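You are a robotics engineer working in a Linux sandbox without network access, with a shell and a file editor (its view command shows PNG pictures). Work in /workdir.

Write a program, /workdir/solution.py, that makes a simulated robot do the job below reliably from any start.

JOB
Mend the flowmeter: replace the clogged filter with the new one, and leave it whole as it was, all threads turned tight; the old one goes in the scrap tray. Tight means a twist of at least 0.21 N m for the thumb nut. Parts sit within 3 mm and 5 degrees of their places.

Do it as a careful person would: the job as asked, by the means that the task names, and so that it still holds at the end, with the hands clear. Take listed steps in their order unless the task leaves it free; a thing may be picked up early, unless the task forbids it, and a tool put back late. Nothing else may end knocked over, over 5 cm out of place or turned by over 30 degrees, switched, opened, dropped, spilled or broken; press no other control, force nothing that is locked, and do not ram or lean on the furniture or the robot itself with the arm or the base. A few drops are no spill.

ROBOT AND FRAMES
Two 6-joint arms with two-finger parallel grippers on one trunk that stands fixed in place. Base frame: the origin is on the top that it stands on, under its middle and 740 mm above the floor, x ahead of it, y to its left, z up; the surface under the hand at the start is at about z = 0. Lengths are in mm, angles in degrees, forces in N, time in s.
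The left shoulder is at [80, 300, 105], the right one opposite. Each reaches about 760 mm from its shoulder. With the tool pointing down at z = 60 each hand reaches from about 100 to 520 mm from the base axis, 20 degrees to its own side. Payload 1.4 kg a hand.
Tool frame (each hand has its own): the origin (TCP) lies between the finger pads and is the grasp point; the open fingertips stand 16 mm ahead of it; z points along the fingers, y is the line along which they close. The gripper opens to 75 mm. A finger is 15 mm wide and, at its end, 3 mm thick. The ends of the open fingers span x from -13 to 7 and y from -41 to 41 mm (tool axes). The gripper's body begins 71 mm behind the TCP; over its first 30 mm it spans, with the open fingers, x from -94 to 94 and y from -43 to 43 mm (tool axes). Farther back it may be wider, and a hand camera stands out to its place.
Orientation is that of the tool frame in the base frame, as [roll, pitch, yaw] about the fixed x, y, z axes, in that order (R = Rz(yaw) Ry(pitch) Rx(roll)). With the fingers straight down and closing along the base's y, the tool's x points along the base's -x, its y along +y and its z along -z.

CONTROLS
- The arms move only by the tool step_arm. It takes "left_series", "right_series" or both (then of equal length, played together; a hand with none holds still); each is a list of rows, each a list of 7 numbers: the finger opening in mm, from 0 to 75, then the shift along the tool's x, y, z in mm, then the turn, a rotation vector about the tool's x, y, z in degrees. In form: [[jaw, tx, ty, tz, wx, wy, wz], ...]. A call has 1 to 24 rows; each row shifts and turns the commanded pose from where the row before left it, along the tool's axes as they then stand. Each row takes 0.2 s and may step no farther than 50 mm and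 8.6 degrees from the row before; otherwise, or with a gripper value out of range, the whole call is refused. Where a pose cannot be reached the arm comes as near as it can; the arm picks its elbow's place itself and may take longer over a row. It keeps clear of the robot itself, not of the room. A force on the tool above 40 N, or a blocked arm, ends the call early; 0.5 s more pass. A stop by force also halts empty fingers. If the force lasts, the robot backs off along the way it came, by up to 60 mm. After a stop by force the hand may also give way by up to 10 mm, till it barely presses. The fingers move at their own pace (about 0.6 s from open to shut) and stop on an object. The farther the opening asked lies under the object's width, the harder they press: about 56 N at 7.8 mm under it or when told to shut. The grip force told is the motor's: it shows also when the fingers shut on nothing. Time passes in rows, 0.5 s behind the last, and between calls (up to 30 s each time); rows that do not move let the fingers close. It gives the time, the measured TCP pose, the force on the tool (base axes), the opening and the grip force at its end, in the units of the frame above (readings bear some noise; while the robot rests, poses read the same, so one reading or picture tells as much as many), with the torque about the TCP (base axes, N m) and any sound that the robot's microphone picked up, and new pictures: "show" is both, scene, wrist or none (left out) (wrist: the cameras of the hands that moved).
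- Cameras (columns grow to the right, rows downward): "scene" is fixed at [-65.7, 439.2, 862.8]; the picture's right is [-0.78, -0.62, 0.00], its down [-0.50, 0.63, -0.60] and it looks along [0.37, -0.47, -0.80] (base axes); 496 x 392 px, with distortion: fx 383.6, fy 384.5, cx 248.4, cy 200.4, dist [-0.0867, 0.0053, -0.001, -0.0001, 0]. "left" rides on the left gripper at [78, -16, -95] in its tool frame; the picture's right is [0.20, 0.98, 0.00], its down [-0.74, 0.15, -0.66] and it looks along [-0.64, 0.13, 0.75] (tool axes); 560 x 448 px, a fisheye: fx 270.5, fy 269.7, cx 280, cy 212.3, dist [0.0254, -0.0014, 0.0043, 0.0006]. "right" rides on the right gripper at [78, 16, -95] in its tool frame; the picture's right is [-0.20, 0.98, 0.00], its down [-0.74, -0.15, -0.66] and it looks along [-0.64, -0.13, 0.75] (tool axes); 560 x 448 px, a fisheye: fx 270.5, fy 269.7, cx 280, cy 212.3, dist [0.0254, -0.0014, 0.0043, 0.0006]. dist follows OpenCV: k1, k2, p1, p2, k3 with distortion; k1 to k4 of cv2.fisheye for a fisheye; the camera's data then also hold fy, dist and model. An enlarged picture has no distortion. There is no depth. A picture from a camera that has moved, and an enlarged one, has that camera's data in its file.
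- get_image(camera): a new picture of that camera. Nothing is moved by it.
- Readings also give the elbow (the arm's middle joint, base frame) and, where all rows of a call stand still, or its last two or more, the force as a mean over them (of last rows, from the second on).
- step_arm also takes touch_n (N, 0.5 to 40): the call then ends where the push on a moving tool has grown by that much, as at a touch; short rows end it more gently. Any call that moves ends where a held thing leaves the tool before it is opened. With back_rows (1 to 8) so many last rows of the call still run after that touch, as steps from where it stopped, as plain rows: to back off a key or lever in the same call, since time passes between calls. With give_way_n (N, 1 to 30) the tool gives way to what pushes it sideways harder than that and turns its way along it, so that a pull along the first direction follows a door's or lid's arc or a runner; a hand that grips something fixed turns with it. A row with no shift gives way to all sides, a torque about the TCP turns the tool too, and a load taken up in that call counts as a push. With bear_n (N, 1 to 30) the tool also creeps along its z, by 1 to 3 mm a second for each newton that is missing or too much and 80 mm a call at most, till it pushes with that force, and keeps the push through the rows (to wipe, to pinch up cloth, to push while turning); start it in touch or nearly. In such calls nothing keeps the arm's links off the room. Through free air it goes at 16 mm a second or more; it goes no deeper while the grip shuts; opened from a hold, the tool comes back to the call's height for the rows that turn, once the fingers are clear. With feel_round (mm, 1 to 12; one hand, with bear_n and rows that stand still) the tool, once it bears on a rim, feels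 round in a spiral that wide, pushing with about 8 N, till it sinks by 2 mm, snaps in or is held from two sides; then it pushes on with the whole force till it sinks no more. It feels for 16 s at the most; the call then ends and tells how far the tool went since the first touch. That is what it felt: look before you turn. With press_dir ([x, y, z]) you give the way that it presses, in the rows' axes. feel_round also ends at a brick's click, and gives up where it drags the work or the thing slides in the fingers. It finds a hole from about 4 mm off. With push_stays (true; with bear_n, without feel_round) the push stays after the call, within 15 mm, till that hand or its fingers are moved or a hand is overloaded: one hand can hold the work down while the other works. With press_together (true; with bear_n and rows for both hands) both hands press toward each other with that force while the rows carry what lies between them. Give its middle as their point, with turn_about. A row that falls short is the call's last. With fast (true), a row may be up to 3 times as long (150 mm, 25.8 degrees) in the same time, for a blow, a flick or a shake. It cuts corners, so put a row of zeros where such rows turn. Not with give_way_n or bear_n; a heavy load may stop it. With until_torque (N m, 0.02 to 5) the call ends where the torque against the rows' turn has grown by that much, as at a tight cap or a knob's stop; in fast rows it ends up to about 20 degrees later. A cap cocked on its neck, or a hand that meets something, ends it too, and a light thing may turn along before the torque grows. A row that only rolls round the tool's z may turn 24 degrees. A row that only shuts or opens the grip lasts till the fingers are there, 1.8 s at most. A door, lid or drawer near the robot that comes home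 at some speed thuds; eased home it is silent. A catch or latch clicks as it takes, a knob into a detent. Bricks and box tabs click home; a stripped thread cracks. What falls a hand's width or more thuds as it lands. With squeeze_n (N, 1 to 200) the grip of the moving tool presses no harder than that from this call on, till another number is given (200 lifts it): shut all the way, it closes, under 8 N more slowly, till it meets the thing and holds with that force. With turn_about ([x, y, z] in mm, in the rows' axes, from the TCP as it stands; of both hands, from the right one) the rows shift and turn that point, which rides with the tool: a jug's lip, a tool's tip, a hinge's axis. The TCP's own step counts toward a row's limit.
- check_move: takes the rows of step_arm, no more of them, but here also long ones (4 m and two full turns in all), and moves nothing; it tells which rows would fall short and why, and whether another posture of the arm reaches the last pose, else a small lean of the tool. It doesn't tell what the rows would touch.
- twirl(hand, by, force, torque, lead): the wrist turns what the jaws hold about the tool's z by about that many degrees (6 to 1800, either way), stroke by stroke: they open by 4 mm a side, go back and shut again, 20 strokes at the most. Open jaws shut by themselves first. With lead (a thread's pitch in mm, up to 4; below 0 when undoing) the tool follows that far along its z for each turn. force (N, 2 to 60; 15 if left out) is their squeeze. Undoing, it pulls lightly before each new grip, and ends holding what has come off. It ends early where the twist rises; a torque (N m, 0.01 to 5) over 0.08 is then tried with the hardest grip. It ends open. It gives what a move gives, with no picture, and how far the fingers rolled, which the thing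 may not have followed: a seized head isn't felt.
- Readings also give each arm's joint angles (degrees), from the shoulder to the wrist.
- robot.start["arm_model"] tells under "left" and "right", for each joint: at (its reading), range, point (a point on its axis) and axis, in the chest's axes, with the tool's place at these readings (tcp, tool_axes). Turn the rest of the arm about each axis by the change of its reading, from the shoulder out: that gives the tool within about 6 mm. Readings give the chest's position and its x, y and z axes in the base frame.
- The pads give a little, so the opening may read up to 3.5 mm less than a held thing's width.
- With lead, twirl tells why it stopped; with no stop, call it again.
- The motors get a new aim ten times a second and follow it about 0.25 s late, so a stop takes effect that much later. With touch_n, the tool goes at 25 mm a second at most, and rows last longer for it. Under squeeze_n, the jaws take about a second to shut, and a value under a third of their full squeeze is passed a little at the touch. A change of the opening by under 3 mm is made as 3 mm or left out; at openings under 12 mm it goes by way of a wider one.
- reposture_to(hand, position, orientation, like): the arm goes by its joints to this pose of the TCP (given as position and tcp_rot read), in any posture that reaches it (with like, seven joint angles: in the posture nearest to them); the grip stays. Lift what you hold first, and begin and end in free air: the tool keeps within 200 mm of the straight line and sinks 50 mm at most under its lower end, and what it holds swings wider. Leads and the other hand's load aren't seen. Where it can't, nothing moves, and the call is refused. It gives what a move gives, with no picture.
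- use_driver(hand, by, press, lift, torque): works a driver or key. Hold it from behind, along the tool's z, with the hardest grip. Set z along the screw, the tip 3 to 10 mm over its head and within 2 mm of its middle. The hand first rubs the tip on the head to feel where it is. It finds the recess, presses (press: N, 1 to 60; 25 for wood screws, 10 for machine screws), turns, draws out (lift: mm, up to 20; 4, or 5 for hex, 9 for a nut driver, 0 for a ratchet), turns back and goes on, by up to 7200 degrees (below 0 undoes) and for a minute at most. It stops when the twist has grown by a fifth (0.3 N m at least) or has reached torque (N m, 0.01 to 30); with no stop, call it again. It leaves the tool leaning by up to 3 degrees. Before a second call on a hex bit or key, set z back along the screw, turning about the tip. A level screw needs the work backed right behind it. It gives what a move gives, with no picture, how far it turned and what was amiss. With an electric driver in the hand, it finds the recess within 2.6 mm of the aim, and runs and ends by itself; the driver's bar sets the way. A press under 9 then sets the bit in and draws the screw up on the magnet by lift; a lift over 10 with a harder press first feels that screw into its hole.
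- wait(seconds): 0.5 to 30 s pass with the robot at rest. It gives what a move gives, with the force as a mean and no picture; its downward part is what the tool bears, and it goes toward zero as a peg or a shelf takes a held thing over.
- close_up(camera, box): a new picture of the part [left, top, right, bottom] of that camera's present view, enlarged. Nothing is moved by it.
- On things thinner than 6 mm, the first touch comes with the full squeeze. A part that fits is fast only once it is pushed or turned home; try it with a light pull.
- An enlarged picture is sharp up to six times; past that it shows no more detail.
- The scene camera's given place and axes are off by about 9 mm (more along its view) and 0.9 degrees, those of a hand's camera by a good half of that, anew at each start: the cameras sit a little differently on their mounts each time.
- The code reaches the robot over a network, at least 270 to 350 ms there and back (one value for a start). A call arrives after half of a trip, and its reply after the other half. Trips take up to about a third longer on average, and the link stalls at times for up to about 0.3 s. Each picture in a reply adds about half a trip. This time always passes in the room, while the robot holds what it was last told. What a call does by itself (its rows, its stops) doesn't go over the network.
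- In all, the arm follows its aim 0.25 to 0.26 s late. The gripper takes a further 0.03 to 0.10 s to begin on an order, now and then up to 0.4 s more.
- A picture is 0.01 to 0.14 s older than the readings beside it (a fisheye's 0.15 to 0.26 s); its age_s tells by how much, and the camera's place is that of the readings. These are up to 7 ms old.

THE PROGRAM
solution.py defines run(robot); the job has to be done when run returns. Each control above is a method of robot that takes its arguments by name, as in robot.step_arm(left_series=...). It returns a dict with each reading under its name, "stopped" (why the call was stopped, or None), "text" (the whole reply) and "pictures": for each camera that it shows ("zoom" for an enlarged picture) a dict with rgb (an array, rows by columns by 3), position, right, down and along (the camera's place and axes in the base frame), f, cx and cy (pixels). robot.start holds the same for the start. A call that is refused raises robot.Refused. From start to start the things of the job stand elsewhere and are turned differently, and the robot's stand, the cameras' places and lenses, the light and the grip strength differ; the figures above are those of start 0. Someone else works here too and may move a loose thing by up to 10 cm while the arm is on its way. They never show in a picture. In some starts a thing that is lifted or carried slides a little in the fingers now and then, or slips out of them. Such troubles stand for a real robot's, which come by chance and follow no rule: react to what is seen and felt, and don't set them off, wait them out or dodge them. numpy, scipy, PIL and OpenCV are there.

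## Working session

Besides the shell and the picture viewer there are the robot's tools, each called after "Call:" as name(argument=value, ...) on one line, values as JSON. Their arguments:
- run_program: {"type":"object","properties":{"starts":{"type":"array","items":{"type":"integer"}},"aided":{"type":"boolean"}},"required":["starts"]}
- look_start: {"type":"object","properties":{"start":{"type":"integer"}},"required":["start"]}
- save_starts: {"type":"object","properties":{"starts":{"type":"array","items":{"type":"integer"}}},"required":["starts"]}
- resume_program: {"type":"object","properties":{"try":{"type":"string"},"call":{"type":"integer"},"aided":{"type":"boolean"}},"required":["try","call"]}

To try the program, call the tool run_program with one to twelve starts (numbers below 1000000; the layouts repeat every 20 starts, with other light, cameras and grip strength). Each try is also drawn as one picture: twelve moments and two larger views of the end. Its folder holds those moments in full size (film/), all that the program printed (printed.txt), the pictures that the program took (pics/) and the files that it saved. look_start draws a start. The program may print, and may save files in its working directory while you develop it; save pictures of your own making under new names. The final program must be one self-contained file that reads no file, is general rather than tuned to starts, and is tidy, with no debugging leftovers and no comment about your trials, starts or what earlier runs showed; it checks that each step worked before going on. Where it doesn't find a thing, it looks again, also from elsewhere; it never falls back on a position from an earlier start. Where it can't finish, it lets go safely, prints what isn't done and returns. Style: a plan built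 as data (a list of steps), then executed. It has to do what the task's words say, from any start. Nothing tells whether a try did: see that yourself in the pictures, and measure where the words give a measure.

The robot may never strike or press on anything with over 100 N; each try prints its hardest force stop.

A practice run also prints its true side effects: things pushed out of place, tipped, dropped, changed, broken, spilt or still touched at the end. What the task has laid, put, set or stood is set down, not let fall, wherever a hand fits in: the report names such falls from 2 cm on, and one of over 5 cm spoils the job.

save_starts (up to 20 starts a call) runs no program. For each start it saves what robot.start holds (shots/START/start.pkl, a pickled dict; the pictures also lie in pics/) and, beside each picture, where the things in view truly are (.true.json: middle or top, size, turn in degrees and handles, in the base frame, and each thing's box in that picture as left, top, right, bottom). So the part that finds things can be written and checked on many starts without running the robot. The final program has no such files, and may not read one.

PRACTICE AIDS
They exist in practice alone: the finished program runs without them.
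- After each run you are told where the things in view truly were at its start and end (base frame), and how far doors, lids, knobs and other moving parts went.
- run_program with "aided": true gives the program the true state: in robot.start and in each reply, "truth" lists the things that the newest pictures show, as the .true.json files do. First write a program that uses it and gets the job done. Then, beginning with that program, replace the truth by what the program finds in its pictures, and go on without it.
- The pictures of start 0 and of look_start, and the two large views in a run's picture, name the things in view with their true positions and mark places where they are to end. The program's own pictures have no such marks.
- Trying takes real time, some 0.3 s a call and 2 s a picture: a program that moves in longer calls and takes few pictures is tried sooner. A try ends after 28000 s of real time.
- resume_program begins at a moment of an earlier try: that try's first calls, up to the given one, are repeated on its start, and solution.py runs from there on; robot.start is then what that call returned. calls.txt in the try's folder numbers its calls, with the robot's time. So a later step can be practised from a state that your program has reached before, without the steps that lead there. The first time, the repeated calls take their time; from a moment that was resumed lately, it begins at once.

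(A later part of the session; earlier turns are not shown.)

Call:
run_program(starts=[26,27,29,35,21,25,32,38], aided=true)

```text
start 26: the program ran to its end; ended at 2506 s after 1431 calls; force stops 0; side effects: none; picture: runs/032_start26/film.png
truly, at the start (base frame, mm): new filter middle [257.0, 270.0, 14.0], turned -72.0 degrees; flow straightener middle [360.0, 100.0, 91.0], turned -90.0 degrees; inlet nozzle middle [377.0, 100.0, 93.0], turned -90.0 degrees; thumb nut middle [428.0, 100.0, 70.0], turned -90.0 degrees; thumb nut middle [326.0, 159.0, 70.0], turned -90.0 degrees; thumb nut middle [326.0, 41.0, 70.0], turned -90.0 degrees; scrap top [301.0, -199.0, 4.0], turned -113.0 degrees; scrap tray middle [301.0, -199.0, 20.0], turned -113.0 degrees; notebook middle [640.0, -430.0, 7.0], turned -104.0 degrees; leaflet middle [648.0, 98.0, 133.0], turned -79.0 degrees; calculator middle [690.0, -240.0, 10.0], turned -84.0 degrees; carton middle [680.0, 570.0, 40.0], turned -85.0 degrees
truly, at the end (base frame, mm): flow straightener middle [359.0, 100.0, 91.0], turned 66.0 degrees; inlet nozzle middle [376.0, 100.0, 93.0], turned -90.0 degrees; thumb nut middle [428.0, 100.0, 70.0], turned 104.0 degrees; thumb nut middle [326.0, 159.0, 70.0], turned -133.0 degrees; thumb nut middle [326.0, 41.0, 70.0], turned 164.0 degrees; clogged filter middle [303.0, -200.0, 18.0], turned -120.0 degrees; scrap top [301.0, -199.0, 4.0], turned -113.0 degrees; scrap tray middle [301.0, -199.0, 20.0], turned -113.0 degrees
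Trouble: the thumb nut 3 slipped from the fingers
Trouble: the thumb nut 3 is not to be seen
Trouble: the flow straightener slipped from the fingers
Trouble: the thumb nut 3 slipped from the fingers
Trouble: neither hand can get there
Trouble: the thumb nut 3 is not to be seen
Trouble: the thumb nut 3 slipped from the fingers
Trouble: the left arm was stopped: stopped in row 1 (left hand): the held thing left the tool; the commanded pose is now the measured one
done t=2506

start 27: the program ran to its end; ended at 2453 s after 1375 calls; force stops 0; side effects: none; picture: runs/032_start27/film.png
truly, at the start (base frame, mm): new filter middle [173.0, 243.0, 14.0], turned -163.0 degrees; flow straightener middle [360.0, 0.0, 91.0], turned -90.0 degrees; inlet nozzle middle [377.0, 0.0, 93.0], turned -90.0 degrees; thumb nut middle [428.0, 0.0, 70.0], turned -90.0 degrees; thumb nut middle [326.0, 59.0, 70.0], turned -90.0 degrees; thumb nut middle [326.0, -59.0, 70.0], turned -90.0 degrees; scrap top [322.0, -293.0, 4.0], turned -85.0 degrees; scrap tray middle [322.0, -293.0, 20.0], turned -85.0 degrees; leaflet middle [630.0, 101.0, 133.0], turned -72.0 degrees; calculator middle [690.0, -340.0, 10.0], turned -84.0 degrees; carton middle [680.0, 470.0, 40.0], turned -85.0 degrees; notebook middle [640.0, -530.0, 7.0], turned -104.0 degrees
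truly, at the end (base frame, mm): flow straightener middle [360.0, 0.0, 91.0], turned -78.0 degrees; inlet nozzle middle [376.0, 0.0, 93.0], turned -90.0 degrees; thumb nut middle [428.0, 0.0, 70.0], turned 27.0 degrees; thumb nut middle [326.0, 59.0, 70.0], turned -172.0 degrees; thumb nut middle [326.0, -59.0, 70.0], turned 57.0 degrees; clogged filter middle [324.0, -290.0, 18.0], turned -135.0 degrees; scrap top [320.0, -294.0, 4.0], turned -85.0 degrees; scrap tray middle [320.0, -294.0, 20.0], turned -85.0 degrees
Trouble: the right arm was stopped: out of reach
Trouble: the thumb nut 3 slipped from the fingers
Trouble: the flow straightener slipped from the fingers
Trouble: the flow straightener slipped from the fingers
done t=2452

start 29: the program ran to its end; ended at 1792 s after 985 calls; force stops 0; side effects: none; picture: runs/032_start29/film.png
truly, at the start (base frame, mm): new filter middle [215.0, 125.0, 14.0], turned 53.0 degrees; flow straightener middle [360.0, 0.0, 91.0], turned -90.0 degrees; inlet nozzle middle [377.0, 0.0, 93.0], turned -90.0 degrees; thumb nut middle [428.0, 0.0, 70.0], turned -90.0 degrees; thumb nut middle [326.0, 59.0, 70.0], turned -90.0 degrees; thumb nut middle [326.0, -59.0, 70.0], turned -90.0 degrees; scrap top [347.0, -224.0, 4.0], turned -97.0 degrees; scrap tray middle [347.0, -224.0, 20.0], turned -97.0 degrees; calculator middle [690.0, -340.0, 10.0], turned -84.0 degrees; carton middle [680.0, 470.0, 40.0], turned -85.0 degrees; leaflet middle [642.0, -33.0, 133.0], turned -93.0 degrees; notebook middle [640.0, -530.0, 7.0], turned -104.0 degrees
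truly, at the end (base frame, mm): 
Trouble: the thumb nut 1 slipped from the fingers
Trouble: the thumb nut 1 slipped from the fingers
Trouble: the flow straightener slipped from the fingers
Trouble: the flow straightener is not to be seen
Trouble: the flow straightener is not to be seen
Trouble: the flow straightener is not to be seen
Trouble: the flow straightener is not to be seen
Trouble: the flow straightener is not to be seen
Trouble: the flow straightener is not to be seen
NOT DONE take off the flow straightener

start 35: the program ran to its end; ended at 1975 s after 1124 calls; force stops 0; side effects: none; picture: runs/032_start35/film.png
truly, at the start (base frame, mm): new filter middle [143.0, 200.0, 14.0], turned 146.0 degrees; flow straightener middle [310.0, 200.0, 91.0], turned -90.0 degrees; inlet nozzle middle [327.0, 200.0, 93.0], turned -90.0 degrees; thumb nut middle [378.0, 200.0, 70.0], turned -90.0 degrees; thumb nut middle [276.0, 259.0, 70.0], turned -90.0 degrees; thumb nut middle [276.0, 141.0, 70.0], turned -90.0 degrees; scrap top [192.0, -45.0, 4.0], turned -63.0 degrees; leaflet middle [626.0, 315.0, 133.0], turned -88.0 degrees; notebook middle [590.0, -330.0, 7.0], turned -104.0 degrees; calculator middle [640.0, -140.0, 10.0], turned -84.0 degrees; scrap tray middle [192.0, -45.0, 20.0], turned -63.0 degrees; carton middle [630.0, 670.0, 40.0], turned -85.0 degrees
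truly, at the end (base frame, mm): flow straightener middle [310.0, 199.0, 91.0], turned -91.0 degrees; inlet nozzle middle [326.0, 199.0, 93.0], turned -90.0 degrees; thumb nut middle [378.0, 200.0, 70.0], turned 81.0 degrees; thumb nut middle [276.0, 259.0, 70.0], turned -88.0 degrees; thumb nut middle [276.0, 141.0, 70.0], turned 90.0 degrees; clogged filter middle [194.0, -46.0, 18.0], turned -137.0 degrees; scrap top [192.0, -45.0, 4.0], turned -63.0 degrees
Trouble: the thumb nut 1 slipped from the fingers
Trouble: the thumb nut 1 slipped from the fingers
Trouble: the thumb nut 2 slipped from the fingers
Trouble: the new filter does not come off
done t=1974

start 21: the program ran to its end; ended at 516 s after 296 calls; force stops 0; side effects: none; picture: runs/032_start21/film.png
truly, at the start (base frame, mm): new filter middle [253.0, 562.0, 14.0], turned -53.0 degrees; flow straightener middle [360.0, 250.0, 91.0], turned -90.0 degrees; inlet nozzle middle [377.0, 250.0, 93.0], turned -90.0 degrees; thumb nut middle [428.0, 250.0, 70.0], turned -90.0 degrees; thumb nut middle [326.0, 309.0, 70.0], turned -90.0 degrees; thumb nut middle [326.0, 191.0, 70.0], turned -90.0 degrees; leaflet middle [603.0, 262.0, 133.0], turned -92.0 degrees; notebook middle [640.0, -280.0, 7.0], turned -104.0 degrees; scrap tray middle [284.0, 5.0, 20.0], turned -59.0 degrees; calculator middle [690.0, -90.0, 10.0], turned -84.0 degrees
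truly, at the end (base frame, mm): new filter middle [253.0, 562.0, 14.0], turned -53.0 degrees; flow straightener middle [360.0, 250.0, 91.0], turned -90.0 degrees; inlet nozzle middle [377.0, 250.0, 93.0], turned -90.0 degrees; thumb nut middle [488.0, 286.0, 8.0], turned -141.0 degrees; thumb nut middle [326.0, 309.0, 70.0], turned -90.0 degrees; thumb nut middle [326.0, 191.0, 70.0], turned -90.0 degrees; scrap top [284.0, 5.0, 4.0], turned -59.0 degrees
Trouble: the thumb nut 1 slipped from the fingers
Trouble: the thumb nut 1 does not come off
Trouble: the thumb nut 1 does not come off
Trouble: the thumb nut 1 does not come off
Trouble: the thumb nut 1 does not come off
Trouble: the thumb nut 1 does not come off
NOT DONE take off thumb nut 1

start 25: the program ran to its end; ended at 2492 s after 1573 calls; force stops 0; side effects: none; picture: runs/032_start25/film.png
truly, at the start (base frame, mm): new filter middle [320.0, 380.0, 14.0], turned -163.0 degrees; flow straightener middle [260.0, 150.0, 91.0], turned -90.0 degrees; inlet nozzle middle [277.0, 150.0, 93.0], turned -90.0 degrees; thumb nut middle [328.0, 150.0, 70.0], turned -90.0 degrees; thumb nut middle [226.0, 209.0, 70.0], turned -90.0 degrees; thumb nut middle [226.0, 91.0, 70.0], turned -90.0 degrees; scrap top [168.0, -100.0, 4.0], turned -113.0 degrees; notebook middle [540.0, -380.0, 7.0], turned -104.0 degrees; leaflet middle [536.0, 126.0, 133.0], turned -92.0 degrees; calculator middle [590.0, -190.0, 10.0], turned -84.0 degrees; scrap tray middle [168.0, -100.0, 20.0], turned -113.0 degrees; carton middle [580.0, 620.0, 40.0], turned -85.0 degrees
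truly, at the end (base frame, mm): flow straightener middle [259.0, 150.0, 91.0], turned 20.0 degrees; inlet nozzle middle [277.0, 149.0, 93.0], turned -90.0 degrees; thumb nut middle [328.0, 150.0, 70.0], turned 107.0 degrees; thumb nut middle [296.0, 93.0, 64.0], turned -7.0 degrees; thumb nut middle [226.0, 209.0, 70.0], turned -96.0 degrees; clogged filter middle [169.0, -104.0, 18.0], turned -127.0 degrees; scrap top [168.0, -100.0, 4.0], turned -113.0 degrees; notebook middle [540.0, -380.0, 7.0], turned -104.0 degrees; scrap tray middle [168.0, -100.0, 20.0], turned -113.0 degrees
Trouble: the thumb nut 3 slipped from the fingers
Trouble: the thumb nut 3 slipped from the fingers
Trouble: neither hand can get there
Trouble: the thumb nut 2 does not come off
Trouble: the inlet nozzle slipped from the fingers
Trouble: the flow straightener slipped from the fingers
Trouble: neither hand can get there
Trouble: the thumb nut 2 is not in its place
Trouble: the thumb nut 2 is not in its place
Trouble: the thumb nut 2 is not in its place
Trouble: the thumb nut 2 is not in its place
Trouble: the thumb nut 2 is not in its place
NOT DONE screw thumb nut 2 on tight

start 32: the program ran to its end; ended at 872 s after 460 calls; force stops 0; side effects: none; picture: runs/032_start32/film.png
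truly, at the start (base frame, mm): new filter middle [203.0, 227.0, 14.0], turned 29.0 degrees; flow straightener middle [360.0, 250.0, 91.0], turned -90.0 degrees; inlet nozzle middle [377.0, 250.0, 93.0], turned -90.0 degrees; thumb nut middle [428.0, 250.0, 70.0], turned -90.0 degrees; thumb nut middle [326.0, 309.0, 70.0], turned -90.0 degrees; thumb nut middle [326.0, 191.0, 70.0], turned -90.0 degrees; scrap top [223.0, 60.0, 4.0], turned -91.0 degrees; leaflet middle [625.0, 300.0, 133.0], turned -84.0 degrees; notebook middle [640.0, -280.0, 7.0], turned -104.0 degrees; scrap tray middle [223.0, 60.0, 20.0], turned -91.0 degrees; calculator middle [690.0, -90.0, 10.0], turned -84.0 degrees
truly, at the end (base frame, mm): new filter middle [203.0, 227.0, 14.0], turned 29.0 degrees; flow straightener middle [360.0, 250.0, 91.0], turned -90.0 degrees; inlet nozzle middle [378.0, 250.0, 93.0], turned -90.0 degrees; thumb nut middle [394.0, 309.0, 64.0], turned 118.0 degrees; thumb nut middle [291.0, 252.0, 64.0], turned 143.0 degrees; thumb nut middle [351.0, 209.0, 70.0], turned -171.0 degrees; scrap top [223.0, 60.0, 4.0], turned -91.0 degrees
Trouble: the thumb nut 3 slipped from the fingers
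Trouble: neither hand can get there
Trouble: neither hand can get there
Trouble: neither hand can get there
Trouble: neither hand can get there
Trouble: neither hand can get there
NOT DONE take off thumb nut 3

start 38: the program ran to its end; ended at 1946 s after 1160 calls; force stops 0; side effects: fm clogged was dropped, not set down; picture: runs/032_start38/film.png
truly, at the start (base frame, mm): new filter middle [235.0, 279.0, 14.0], turned -5.0 degrees; flow straightener middle [310.0, 100.0, 91.0], turned -90.0 degrees; inlet nozzle middle [327.0, 100.0, 93.0], turned -90.0 degrees; thumb nut middle [378.0, 100.0, 70.0], turned -90.0 degrees; thumb nut middle [276.0, 159.0, 70.0], turned -90.0 degrees; thumb nut middle [276.0, 41.0, 70.0], turned -90.0 degrees; scrap top [305.0, -205.0, 4.0], turned -95.0 degrees; scrap tray middle [305.0, -205.0, 20.0], turned -95.0 degrees; leaflet middle [560.0, 126.0, 133.0], turned -76.0 degrees; notebook middle [590.0, -430.0, 7.0], turned -104.0 degrees; calculator middle [640.0, -240.0, 10.0], turned -84.0 degrees; carton middle [630.0, 570.0, 40.0], turned -85.0 degrees
truly, at the end (base frame, mm): flow straightener middle [309.0, 99.0, 91.0], turned -89.0 degrees; inlet nozzle middle [327.0, 100.0, 93.0], turned -90.0 degrees; thumb nut middle [118.0, 324.0, 12.0], turned -14.0 degrees; thumb nut middle [276.0, 159.0, 70.0], turned 46.0 degrees; thumb nut middle [378.0, 100.0, 70.0], turned 111.0 degrees; clogged filter middle [309.0, -227.0, 18.0], turned -63.0 degrees; scrap top [305.0, -205.0, 4.0], turned -95.0 degrees; scrap tray middle [305.0, -205.0, 20.0], turned -95.0 degrees
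Trouble: the clogged filter slipped from the fingers
Trouble: the inlet nozzle slipped from the fingers
Trouble: the thumb nut 1 slipped from the fingers
Trouble: the thumb nut 1 slipped from the fingers
Trouble: the thumb nut 3 does not come off
Trouble: the thumb nut 3 does not come off
Trouble: the thumb nut 3 does not come off
Trouble: the thumb nut 3 does not come off
Trouble: the thumb nut 3 does not come off
Trouble: the thumb nut 3 does not come off
NOT DONE screw thumb nut 3 on tight
```

```bash
cd /workdir; ls; wc -l src/*.py; ls runs 2>/dev/null | tail -20
```

```text
dev
pics
runs
shots
solution.py
src
src_025
src_old
start0
view
  163 src/1_geometry.py
  356 src/2_vision.py
  129 src/3_models.py
  238 src/4_hand.py
  321 src/5_place.py
  350 src/6_job.py
   52 src/7_plan.py
 1609 total
027_start29
028_start29
029_start27
029_start29
029_start30
030_start20
030_start25
030_start31
030_start32
031_start25
031_start31
031_start32
032_start21
032_start25
032_start26
032_start27
032_start29
032_start32
032_start35
032_start38
```

```bash
cd /workdir; cat src/4_hand.py
```

```text
# ---------------------------------------------------------------- one arm

EASINGS = sorted(((angle, yaw) for angle in range(-40, 62, 2) for yaw in (0, -4, 4, -10, 10, -20, 20, -40, 40)),
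                 key=lambda easing: abs(easing[0]) + 2 * abs(easing[1]))
SLIPPED = "left the tool"  # how the robot words a stop for a slip


class Hand(Camera):
    """Moves one arm in the world frame and keeps learning how far its readings are off.

    The errors are the zero of each joint (6), a twist of the tool (6), a twist of the foot (6)
    and the sag of three links. A Kalman filter updates them from each look at the meter.
    """

    def __init__(self, robot, side):
        super().__init__(robot, side)
        self.side, self.reply = side, robot.start
        self.anchor = frame(FOOT[side])
        self.errors = np.zeros(21)
        self.errors[[6, 8]] = -1.5
        self.doubt = np.diag(np.r_[np.radians([1, 1, 1.2, 3, 3, 2]), 1.2, 1, 1.5, np.radians([0.3, 0.3, 0.6]),
                                   18, 18, 8, np.radians([0.8, 0.8, 2.5, 0.3, 0.3, 0.3])] ** 2)
        self.mount = self.mount @ self.reading  # the tool in the camera's frame
        self.command = self.angles
        self.lag = np.zeros(6)  # of the joints behind their command
        self.jaw = 75
        self.held, self.hold, self.origin = None, None, None  # a part, its pose in the tool, and where it was taken
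        self.calibrated, self.settled = False, True
        self.snags = []  # poses in which it was stopped

    def sense(self, name):
        return self.reply[f"{self.side}_{name}"]

    @property
    def reading(self):
        return frame(self.sense("position"), Rotation.from_euler("xyz", self.sense("tcp_rot"), True).as_matrix())

    @property
    def angles(self):
        return backward(frame(-FOOT[self.side]) @ self.reading)

    @property
    def pose(self):
        return self.model(self.angles)

    @property
    def aim(self):
        """The pose that the tool would come to if nothing held it back."""
        return self.model(self.command - self.lag)

    @property
    def foot(self):
        return self.anchor @ twist(self.errors[12:18])

    @staticmethod
    def offsets(angles, errors):
        sag = errors[18:] * np.sin(np.radians(np.cumsum(angles[1:4])))
        return np.degrees(errors[:6] + np.r_[0, sag, 0, 0])

    def model(self, angles, errors=None):
        errors = self.errors if errors is None else errors
        return self.anchor @ twist(errors[12:18]) @ forward(angles + self.offsets(angles, errors)) @ twist(errors[6:12])

    def solve(self, pose):
        """The joint readings at which the tool truly has a pose."""
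        angles = backward(inverse(self.foot) @ pose @ inverse(twist(self.errors[6:12])))
        return None if angles is None else angles - self.offsets(angles - np.degrees(self.errors[:6]), self.errors)

    def margin(self, pose):
        """How far a pose is from the joints' limits and from bringing the camera onto the arm."""
        angles = self.solve(pose)
        if angles is None:
            return -99
        camera = rz(-angles[0]) @ apply(forward(angles), HAND_CAMERA)
        upper_arm = ry(-angles[1]) @ (camera - [SHOULDER, 0, 0])
        gaps = np.array([length(camera - [0, 0, min(camera[2], -30)]) - 110,
                         length(upper_arm - [0, 0, np.clip(upper_arm[2], 0, UPPER_ARM)]) - 68])
        return min(*(angles - JOINT_LOW), *(JOINT_HIGH - angles), *(gaps / 3))

    def heading_to(self, point):
        return bearing(np.asarray(point)[:2] - self.foot[:2, 3])

    def eased(self, pose):
        """The pose, leaned and turned about the fingertips no more than the arm needs to reach it."""
        tips = apply(pose, FINGERTIPS)
        axis = np.r_[polar(1, self.heading_to(tips) - 90), 0]
        for angle, yaw in EASINGS:
            leaned = frame(tips, turn(axis * np.radians(angle)) @ rz(yaw)) @ frame(-tips) @ pose
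            if self.margin(leaned) > 2:
                return leaned
        raise Failed(f"a pose is out of the {self.side} arm's reach")

    def way(self, start, end):
        """Poses from one to another: the wrist turns evenly, the fingertips go straight but keep off the foot."""
        foot, ends = self.foot, [self.solve(pose) for pose in (start, end)]
        tips = [apply(inverse(foot) @ pose, FINGERTIPS) for pose in (start, end)]
        first, last = (np.array([length(tip[:2]), bearing(tip), tip[2]]) for tip in tips)
        half, poses = np.radians(last[1] - first[1]) / 2, []
        for s in np.linspace(0, 1, int(abs(ends[1] - ends[0]).max() / 2.5) + 2):
            radius, heading, height = first + s * (last - first)
            radius = max(radius * np.cos(half) / max(np.cos((2 * s - 1) * half), 1e-3), min(radius, 240))
            even = inverse(foot) @ self.model(ends[0] + s * (ends[1] - ends[0]))
            tip = apply(even, FINGERTIPS)
            pose = frame([*polar(radius, heading), height], rz(heading - bearing(tip))) @ frame(-tip) @ even
            poses.append(self.eased(foot @ pose))
        return poses

    # -- motion

    def series(self, steps):
        """The robot's rows for (jaw, joint readings) steps."""
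        way = [forward(joints) for joints in (self.command, *(angles + self.lag for _, angles in steps))]
        moves = [untwist(inverse(a) @ b) for a, b in zip(way, way[1:])]
        rows = [np.r_[jaw, move[:3], np.degrees(move[3:])].round(4).tolist() for (jaw, _), move in zip(steps, moves)]
        return {f"{self.side}_series": rows}

    def allows(self, poses):
        """Asks the robot whether its own body leaves room along some poses. The way to the first is not judged."""
        way = [self.solve(poses[int(k)]) for k in np.linspace(0, len(poses) - 1, 10)]
        if any(angles is None for angles in way):
            return False
        steps = [(self.jaw, angles) for angles in (*np.linspace(self.command - self.lag, way[0], 16)[1:-1], *way)]
        last_short = re.search(r"fall short: row (\d+, )*(\d+)", self.robot.check_move(**self.series(steps))["text"])
        return not last_short or int(last_short[2]) <= len(steps) - len(way)

    def shuns(self, poses):
        """Whether it has been stopped before in a pose like one of these."""
        offsets = (untwist(inverse(snag) @ pose) for snag in self.snags for pose in poses)
        return any(length(offset[:3]) < 80 and np.degrees(length(offset[3:])) < 20 for offset in offsets)

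    def play(self, steps, learn=0.0, **options):
        """Runs (jaw, joint readings) steps. Returns why they were stopped, if they were."""
        for first in range(0, len(steps), 24):
            self.reply = self.robot.step_arm(**self.series(steps[first:first + 24]), **options)
            self.jaw, angles = steps[first:first + 24][-1]
            self.command, self.settled = angles + self.lag, False
            if self.reply["stopped"] or "out of reach" in self.reply["text"]:
                self.command, self.lag = self.angles, np.zeros(6)
                return self.reply["stopped"] or "out of reach"
        self.lag = np.clip(self.lag + learn * (self.command - self.angles - self.lag), -4, 4)
        return None

    def rows(self, poses, jaw, step=30, swing=7.5, start=None):
        """Steps through some poses, none longer than `step` mm and `swing` degrees."""
        steps, last = [], self.command - self.lag if start is None else start
        for pose in poses:
            angles = self.solve(pose)
            if angles is None:
                raise Failed(f"a pose is out of the {self.side} arm's reach")
            way = [forward(between) for between in np.linspace(last, angles, 7)]
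            pieces = np.array([untwist(inverse(a) @ b) for a, b in zip(way, way[1:])])
            count = int(6 * max(length(pieces[:, :3]).max() / step, np.degrees(length(pieces[:, 3:]).max()) / swing)) + 1
            steps += [(jaw, between) for between in np.linspace(last, angles, count + 1)[1:]]
            last = angles
        return steps

    def run(self, steps, learn=0.0, **options):
        stopped = self.play(steps, learn, **options)
        if self.held and (SLIPPED in str(stopped) or self.sense("finger_gap") < self.held.width - 6):
            raise Lost(f"the {self.held.name} slipped from the fingers")
        if stopped:
            self.snags.append(self.pose)
            raise Failed(f"the {self.side} arm was stopped: {stopped}")

    def move(self, poses, step=30, learn=0.5):
        self.run(self.rows(poses, self.jaw, step), learn)

    def slide(self, pose, step=10, learn=0.0):
        self.move(line(self.aim, pose, step), step + 1, learn)

    def rise(self, height):
        self.move([self.eased(pose) for pose in line(self.aim, raised(self.aim, height), 15)], learn=0.7)

    def ease_down(self, pose):
        """Comes down onto a pose in short steps, learning on the way how friction holds the joints back."""
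        for height in (7, 3.5, 0):
            self.slide(raised(pose, height), learn=0.7)
        for _ in range(3):
            if length(self.pose[:2, 3] - pose[:2, 3]) > 0.8 or abs(self.pose[2, 3] - pose[2, 3]) > 1.5:
                self.slide(pose, learn=0.6)

    def grip(self, jaw, squeeze=200):
        self.run([(jaw, self.command - self.lag)], squeeze_n=squeeze)

    def synchronise(self):
        """Gives the arm an absolute command, so that later rows start from a known one."""
        pose = frame(FOOT[self.side]) @ forward(self.command)
        self.reply = self.robot.reposture_to(
            hand=self.side, position=pose[:3, 3].tolist(), like=self.sense("joint angles"),
            orientation=Rotation.from_matrix(pose[:3, :3]).as_euler("xyz", True).tolist())
        self.lag, self.settled = np.clip(self.command - self.angles, -4, 4), False

    # -- its camera

    @property
    def view(self):
        return self.mount @ inverse(self.pose)

    def picture(self, around=None, radius=0):
        if not self.settled:
            self.reply, self.settled = self.robot.wait(seconds=0.6), True
        return super().picture(around, radius)

    def riders(self, *but):
        load = [(self.held.solids, self.mount @ self.hold)] if self.held and self.held not in but else []
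        return [(hand_solids(self.sense("finger_gap")), self.mount)] + load

    def calibrate_mount(self):
        """Finds the camera's true place on the gripper from the outline of the open fingers."""
        picture = self.close_up([130, 110, 430, 370])
        fingers = hand_solids(self.sense("finger_gap"))
        rough = fit(picture, fingers, self.mount, [], spread(6, 3), 45)
        found = Fit(frame(rough.pose[:3, 3], self.mount[:3, :3]))
        for search in (12, 4):
            found = fit(picture, fingers, found.pose, [], spread(6, 0.3), search)
        if found.share > 0.6:
            self.mount = found.pose
        return found.share > 0.6

    def slopes(self, errors):
        """How the world, as the camera sees it, twists with each error."""
        angles = self.angles
        back = inverse(self.model(angles, errors))
        return np.stack([untwist(self.model(angles, errors + d) @ back) / -1e-5 for d in np.eye(21) * 1e-5], 1)

    def correct(self, found):
        """Takes in a fit of the meter."""
        trust = np.linalg.inv(np.linalg.inv(found.information / 4 + spread(100, 30)) + np.linalg.inv(spread(0.15, 0.05)))
        self.doubt[6:12, 6:12] += np.linalg.inv(spread(0.2, 0.04))
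        known, errors = np.linalg.inv(self.doubt), self.errors.copy()
        for _ in range(3):
            slopes = self.slopes(errors)
            off = untwist(self.model(self.angles, errors) @ inverse(self.mount) @ found.pose)
            self.doubt = np.linalg.inv(slopes.T @ trust @ slopes + known)
            errors += self.doubt @ (slopes.T @ trust @ off - known @ (errors - self.errors))
        self.errors = errors
```

```bash
cd /workdir; cat src/5_place.py
```

```text
# ---------------------------------------------------------------- the workplace

SWINGS = np.arange(-120, 121, 5)  # headings of the tool, from the line between the arm's foot and the work
TILTS = range(-35, 51, 5)
TIPPING_TILTS, TIPPING_SWING = (45, -36), 80  # as near to a quarter turn as the table lets the gripper come
HEADROOM = 15  # kept to all things on the way
CRUISE = 90  # kept to the table on long ways, since loose things may have been moved


class Workplace:
    """Knows where things are, looks for them, and moves the hands among them."""

    def __init__(self, robot):
        self.scene = Camera(robot, "scene")
        self.hands = [Hand(robot, side) for side in FOOT]
        self.hand = self.hands[0]  # the one at work
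        self.posts = Part("robot", POSTS, frame())
        self.body = Part("flowmeter", BODY, frame(), fixed=True)
        self.nuts = [Part(f"thumb nut {k + 1}", NUT, frame([*stud, LUG_TOP]), fixed=True,
                          seat=(*stud, THREAD_TOP), entry=STUD_TOP - THREAD_TOP, waist=6.5, face=(6.5, 11.5, UPRIGHT))
                     for k, stud in enumerate(STUDS)]
        self.nozzle = Part("inlet nozzle", NOZZLE, frame([0, 0, DISC_TOP]), fixed=True, period=120,
                           seat=(0, 0, DISC_TOP), entry=52, keep_yaw=True, waist=45, squeeze=45)
        self.straightener = Part("flow straightener", STRAIGHTENER, frame([0, 0, 74]),
                                 seat=(0, 0, 74), entry=4, keep_yaw=True, waist=12, face=(3, 13, INVERTED))
        self.old_filter = Part("clogged filter", OLD_FILTER, frame([0, 0, 50]), seat=(0, 0, 50), entry=6, waist=10.5)
        self.new_filter = Part("new filter", NEW_FILTER, seat=(0, 0, 50), entry=6, waist=10.5, face=(16, 22, INVERTED))
        self.tray = Part("scrap tray", TRAY, period=180)
        self.parts = [self.posts, self.body, *self.nuts, self.nozzle, self.straightener,
                      self.old_filter, self.new_filter, self.tray]

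    def standing(self, *but):
        return [part for part in self.parts if part.pose is not None and part not in (*but, self.hand.held)]

    def solids(self, *but):
        return [solid for part in self.standing(*but) for solid in part.placed()]

    def bodies(self, camera, *but):
        """What a camera has before it, as (solids, pose in the camera) pairs."""
        return camera.riders(*but) + [(self.solids(*but), camera.view)]

    # -- moving about

    def room(self, hand, tips, tilt, gap, solids, lifts=(0,)):
        """For each swing, the room to spare (in mm and degrees) with the fingertips at a point and above it."""
        headings = hand.heading_to(tips) + SWINGS
        room = np.array([min(hand.margin(raised(reach_pose(tips, heading, tilt), lift)) for lift in lifts)
                         for heading in headings], float)
        room = np.minimum(room, length(tips[:2] - hand.foot[:2, 3]) - 165 + 0.2 * tips[2] - 2 * min(tilt + 10, 0))
        points = apply(reach_pose([0, 0, 0], 0, tilt), hand_points(gap))
        near = [solid for solid in solids if solid.distance(np.asarray(tips)) < 170]
        if (room > 0).any():
            turned = np.array([points @ rz(heading).T for heading in headings[room > 0]])
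            room[room > 0] = np.minimum(room[room > 0], clearance(turned + tips, near))
        return room

    def travel(self, goal):
        """Goes to a pose, no higher than it takes to clear everything on the way."""
        hand, solids = self.hand, self.solids()
        points = hand_points(hand.jaw)
        if hand.held:
            points = np.vstack([points, apply(hand.hold, hand.held.points)])
        ends = [hand.aim, goal]
        heights = [apply(pose, points)[:, 2].min() for pose in ends]
        far = length(goal[:2, 3] - hand.aim[:2, 3]) > 70
        for height in np.arange(max(min(heights), CRUISE * far), 260, 8):
            way = hand.way(*(hand.eased(raised(pose, max(height - z, 0))) for pose, z in zip(ends, heights)))
            if all(clearance(apply(pose, points), solids) >= HEADROOM for pose in way) and self.allowed(way):
                break
        if height > heights[0]:
            hand.rise(height - heights[0])
        hand.move(way[::-4][::-1] + [hand.eased(pose) for pose in line(way[-1], goal, 25)[:-1]] + [goal])

    def hover(self, inward):
        """Holds the hand high near its foot, facing so many degrees toward the other arm."""
        hand = self.hand
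        heading = bearing(hand.foot[:, 0]) + inward * (-1 if hand.side == "left" else 1)
        self.travel(hand.eased(reach_pose(hand.foot[:3, 3] + [*polar(230, heading), 70], heading, 0)))

    def rest(self):
        self.hover(-60)

    def move_robot(self, motion, hands):
        """Corrects where the robot is thought to stand."""
        self.posts.pose = motion @ self.posts.pose
        for hand in hands:
            hand.anchor = motion @ hand.anchor

    def nearer_hand(self):
        return min(self.hands, key=lambda hand: length(hand.foot[:2, 3]) - 40 * (hand.side == "left"))

    def usable_hands(self):
        return [self.hand] + [hand for hand in self.hands if hand is not self.hand and not self.hand.held]

    def switch(self, hand):
        if hand is not self.hand:
            self.rest()
            self.hand = hand

    def use(self, hand):
        """Makes this the working hand, and calibrates it the first time."""
        self.switch(hand)
        if hand.calibrated:
            return
        hand.grip(75)
        for inward in (-60, -30, 0):
            self.hover(inward)
            if hand.calibrate_mount():
                break
        else:
            raise Failed(f"the {hand.side} camera does not see its fingers")
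        seen = 0
        for swing, back, height in ((0, 70, 175), (60, 60, 165), (-60, 60, 165), (0, 30, 150)):
            heading = hand.heading_to([0, 0]) + swing
            self.travel(hand.eased(reach_pose([*polar(-back, heading), height], heading, 0)))
            if self.look_at_meter():
                seen += 1
            elif not seen and (meter := self.spot_meter(hand)) is not None:
                hand.anchor = frame([*-(inverse(hand.view) @ meter)[:2, 3], 0]) @ hand.anchor
        if seen < 3:
            raise Failed(f"the {hand.side} camera does not see the meter")
        hand.calibrated = True

    def allowed(self, poses, slack=0):
        """Whether the robot leaves the working hand room along some poses, even if it strays by `slack` mm."""
        toward = min((post.at - pose[:2, 3] for post in self.posts.placed() for pose in poses), key=length)
        return length(toward) > 260 or self.hand.allows([frame([*slack * unit(toward), -slack / 3]) @ pose for pose in poses])

    def approachable(self, pose):
        """Whether the working hand may come down to a pose from above."""
        try:
            return self.allowed([self.hand.eased(raised(pose, height)) for height in np.linspace(54, 0, 10)], 9)
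        except Failed:
            return False

    def best(self, options, enough):
        """Chooses a hand, and the choice of most worth among its (worth, poses, choice) options.

        The other hand is asked only if the working one offers less than `enough`.
        """
        @cache
        def ranked(hand, calibrated):
            return sorted(options(hand), key=lambda option: (hand.shuns(option[1]), -option[0]))

        def offer(hand):
            return max((option[0] for option in ranked(hand, hand.calibrated)), default=-np.inf)

        hands = self.usable_hands()
        for hand in hands if offer(self.hand) >= enough else sorted(hands, key=offer, reverse=True):
            if offer(hand) > -np.inf:
                self.use(hand)
                for _, poses, choice in ranked(hand, True)[:150]:
                    if all(map(self.approachable, poses)):
                        return choice
        raise OutOfReach("neither hand can get there")

    # -- measuring

    def look_at_meter(self):
        """Corrects the hand's idea of where it is. Tells whether the meter was seen well."""
        hand, picture = self.hand, self.hand.picture()
        fixed = [part for part in self.parts if part.fixed]
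        solids, others = [solid for part in fixed for solid in part.placed()], self.bodies(hand, *fixed)
        slopes = hand.slopes(hand.errors)
        for slack in (1, 4):
            doubt = slopes @ hand.doubt @ slopes.T + np.linalg.inv(spread(slack, 0.3 * slack))
            search = 2.5 * np.sqrt(np.trace(doubt[:3, :3]) / 3) * picture.focal[0] / length(hand.view[:3, 3])
            found = fit(picture, solids, hand.view, others, np.linalg.inv(2 * doubt), np.clip(search, 6, 50))
            if search > 12:
                found = fit(picture, solids, found.pose, others, np.linalg.inv(2 * doubt), 8)
            if found.share > 0.62:
                hand.correct(found)
                return True
        return False

    def sight(self, part, camera, guess, doubt=3, yaws=(0,), share=0.58):
        """Measures a part at rest that may be within about `doubt` mm of a guess, and turned by one of some yaws."""
        middle = apply(guess, [0, 0, part.height / 2])
        picture = camera.picture(middle, part.radius + part.height / 2 + 3 * doubt)
        search = min(2.5 * doubt * picture.focal[0] / length(apply(camera.view, middle)), 60)
        others, known = self.bodies(camera, part), spread([doubt, doubt, 3], [1, 1, 10 if part.dropped else doubt])

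        def fitted(posture, yaws):
            solids, starts = tumbled(part.shape, posture), (camera.view @ guess @ frame(axes=rz(yaw)) for yaw in yaws)
            return max((fit(picture, solids, start, others, known, search) for start in starts), key=lambda found: found.merit)

        fits = {UPRIGHT: (0,), INVERTED: (0,), LYING: range(0, 360, 30)} if part.dropped else {part.posture: yaws}
        fits = {posture: fitted(posture, yaws) for posture, yaws in fits.items()}
        posture = max(fits, key=lambda posture: fits[posture].share * fits[posture].merit)
        if fits[posture].share < share or fits[posture].count <= 30:
            return False
        if part.dropped and posture != LYING:
            posture = part.way_up(picture, fits[posture].pose @ frame([0, 0, tumbled(part.shape, posture)[0].top]))
        part.pose = level(inverse(camera.view) @ fits[posture].pose)
        part.assume(posture)
        return True

    def check_hold(self):
        """Measures how the held part sits in the fingers."""
        hand, part = self.hand, self.hand.held
        picture = hand.picture(apply(hand.pose @ hand.hold, [0, 0, part.height / 2]), part.radius + part.height / 2 + 10)
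        axes = np.kron(np.eye(2), hand.hold[:3, :3])
        known, found = axes.T @ spread([3, 0.7, 3], [1, 4, 1]) @ axes, Fit(None)
        for slid in (0, 6, 12, -6):
            if found.share < 0.7:
                guess = hand.mount @ hand.hold @ frame([0, 0, -slid])
                found = max(found, fit(picture, part.solids, guess, self.bodies(hand, part), known, 30),
                            key=lambda found: found.merit)
        if found.share > 0.5:
            hand.hold = inverse(hand.mount) @ found.pose
        return found.share > 0.5

    def visible(self, part, hand, pose):
        """How many points of a part's outline a hand's camera would see from a pose."""
        view = hand.mount @ inverse(pose)
        return len(Outline(hand.lens, part.solids, view @ part.pose, [(self.solids(part), view)]).points)

    def inspect(self, part):
        """Looks at a part from close by, and from other sides if it is not where it should be."""
        tried = []

        def views(hand):
            tips, solids = apply(part.pose, [0, 0, part.height + max(30, 0.8 * part.radius)]), self.solids()
            for tilt in range(-35, 56, 15):
                for swing in SWINGS[::4][self.room(hand, tips, tilt, hand.jaw, solids)[::4] > 3]:
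                    pose = reach_pose(tips, hand.heading_to(tips) + swing, tilt)
                    if all(abs(swing - other) > 45 for other in tried):
                        effort = abs(hand.solve(pose) - hand.angles).max() / 200 + abs(tilt - 15) / 100
                        yield np.log(self.visible(part, hand, pose) + 1) - effort, [pose], (pose, swing)

        for _ in range(3):
            try:
                pose, swing = self.best(views, 1)
            except OutOfReach:
                return False
            self.travel(pose)
            if length(pose[:2, 3]) < 120:
                self.look_at_meter()
            if self.sight(part, self.hand, part.pose):
                part.dropped = False
                return True
            tried = [] if self.spot(part, self.hand) else tried + [swing]
        return False

    # -- searching

    def viewpoints(self):
        """The cameras to search with, each brought to a new place in turn."""
        self.rest()
        yield self.scene
        for hand in self.usable_hands():
            for inward in (45, 0, -45):
                self.switch(hand)
                self.hover(inward)
                yield hand
                yield self.scene

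    def spot(self, part, camera):
        """Searches a camera's whole view for a part."""
        yaw = 0 if part.pose is None else bearing(part.pose[:, 0])
        yaws = np.arange(-part.period / 2, part.period / 2 + 1, 15)
        ground = [other for other in (self.body, self.nozzle, self.tray) if other in self.standing(part)]
        allowed = np.all([length(GRID - other.pose[:2, 3]) > other.width / 2 for other in self.standing(part)
                          if other.seat and other not in ground], 0)
        odds = allowed if part.pose is None else allowed / (1 + (length(GRID - part.pose[:2, 3]) / 350) ** 4)
        ground = [solid for other in ground for solid in other.placed()]
        for guess in likely_poses(camera.picture(), camera.view, part.shape, yaw + yaws, ground, odds):
            if self.sight(part, camera, frame(guess[:3, 3], rz(yaw)), 10, yaws, 0.58 if part.period else 0.7):
                part.pose[2, 3] = guess[2, 3]
                return True
        return False

    def locate(self, part):
        """Measures a part from close by, after a search if it is not where it was."""
        if not self.inspect(part) and not any(self.spot(part, camera) and self.inspect(part) for camera in self.viewpoints()):
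            part.dropped = not part.period
            raise Failed(f"the {part.name} is not to be seen")

    def spot_meter(self, camera):
        """Searches a camera's whole view for the meter. Returns its pose in the camera's frame, if it is there."""
        solids = [solid for part in self.parts if part.fixed for solid in part.placed()]
        for guess in likely_poses(camera.picture(), camera.view, solids, range(0, 90, 15)):
            picture, known = camera.picture(apply(guess, [0, 0, 50]), 170), spread([15, 15, 8], [1, 1, 8])
            search = min(20 * picture.focal[0] / length(apply(camera.view, guess[:3, 3])), 40)
            found = max((fit(picture, solids, camera.view @ guess @ frame(axes=rz(quarter)), camera.riders(), known, search)
                         for quarter in range(0, 360, 90)), key=lambda found: found.merit)
            if found.share > 0.62:
                return found.pose
        return None

    def bare_place(self, part, cost, need, lane=0):
        """The place of least cost that is seen to be bare for `need` mm round it, and as much along a lane through it."""
        def along(distances):
            cells = [(GRID + share * lane - GRID[0, 0]) / CELL for share in (-1, -0.5, 0, 0.5, 1)]
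            return np.min([map_coordinates(distances, cell.transpose(2, 0, 1), order=0) for cell in cells], 0)

        cost = np.where(along(np.min([solid.distance(TABLE) for solid in self.solids(part)], 0)) > need, cost, np.inf)
        bare = length(GRID - part.pose[:2, 3]) < part.radius + part.height
        for looks, camera in enumerate(self.viewpoints()):
            bare |= camera.picture().hues(apply(camera.view, TABLE)) == GREEN
            free = along(distance_transform_edt(binary_closing(bare, np.ones((3, 3)))) * CELL) > need - 10
            if cost.min(where=free, initial=np.inf) < cost.min() + 40 * (looks + 1):
                return np.unravel_index(np.where(free, cost, np.inf).argmin(), cost.shape)
        raise Failed(f"there is no free place for the {part.name}")

    def free_spot(self, part):
        """A place for a part, within easy reach and on the robot's side of the meter if it can be."""
        back = inverse(self.nearer_hand().foot)
        away = apply(back, TABLE)[..., :2]
        cost = length(GRID) + abs(length(away) - 320) / 2 + 3 * np.maximum(away[..., 0] - back[0, 3], 0)
        cost[(abs(length(away) - 345) > 125) | (away[..., 0] < 80)] = np.inf
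        return frame(TABLE[self.bare_place(part, cost, max(part.radius + 25, 80))])

    def tipping_site(self, part):
        """A place near a part where a hand has room to swing along the x axis."""
        left, right = (GRID - hand.foot[:2, 3] for hand in self.hands)
        away = np.where((length(left) < length(right))[..., None], left, right)
        across, cost = unit(away) @ rz(-TIPPING_SWING)[:2, :2], length(GRID - part.pose[:2, 3]) + length(GRID) / 2
        cost[(abs(length(away) - 292) > 72) | (away @ self.posts.pose[:2, 0] < 40)] = np.inf
        cell = self.bare_place(part, cost, 58, 90 * across)
        return frame(TABLE[cell], rz(bearing(across[cell])))
```

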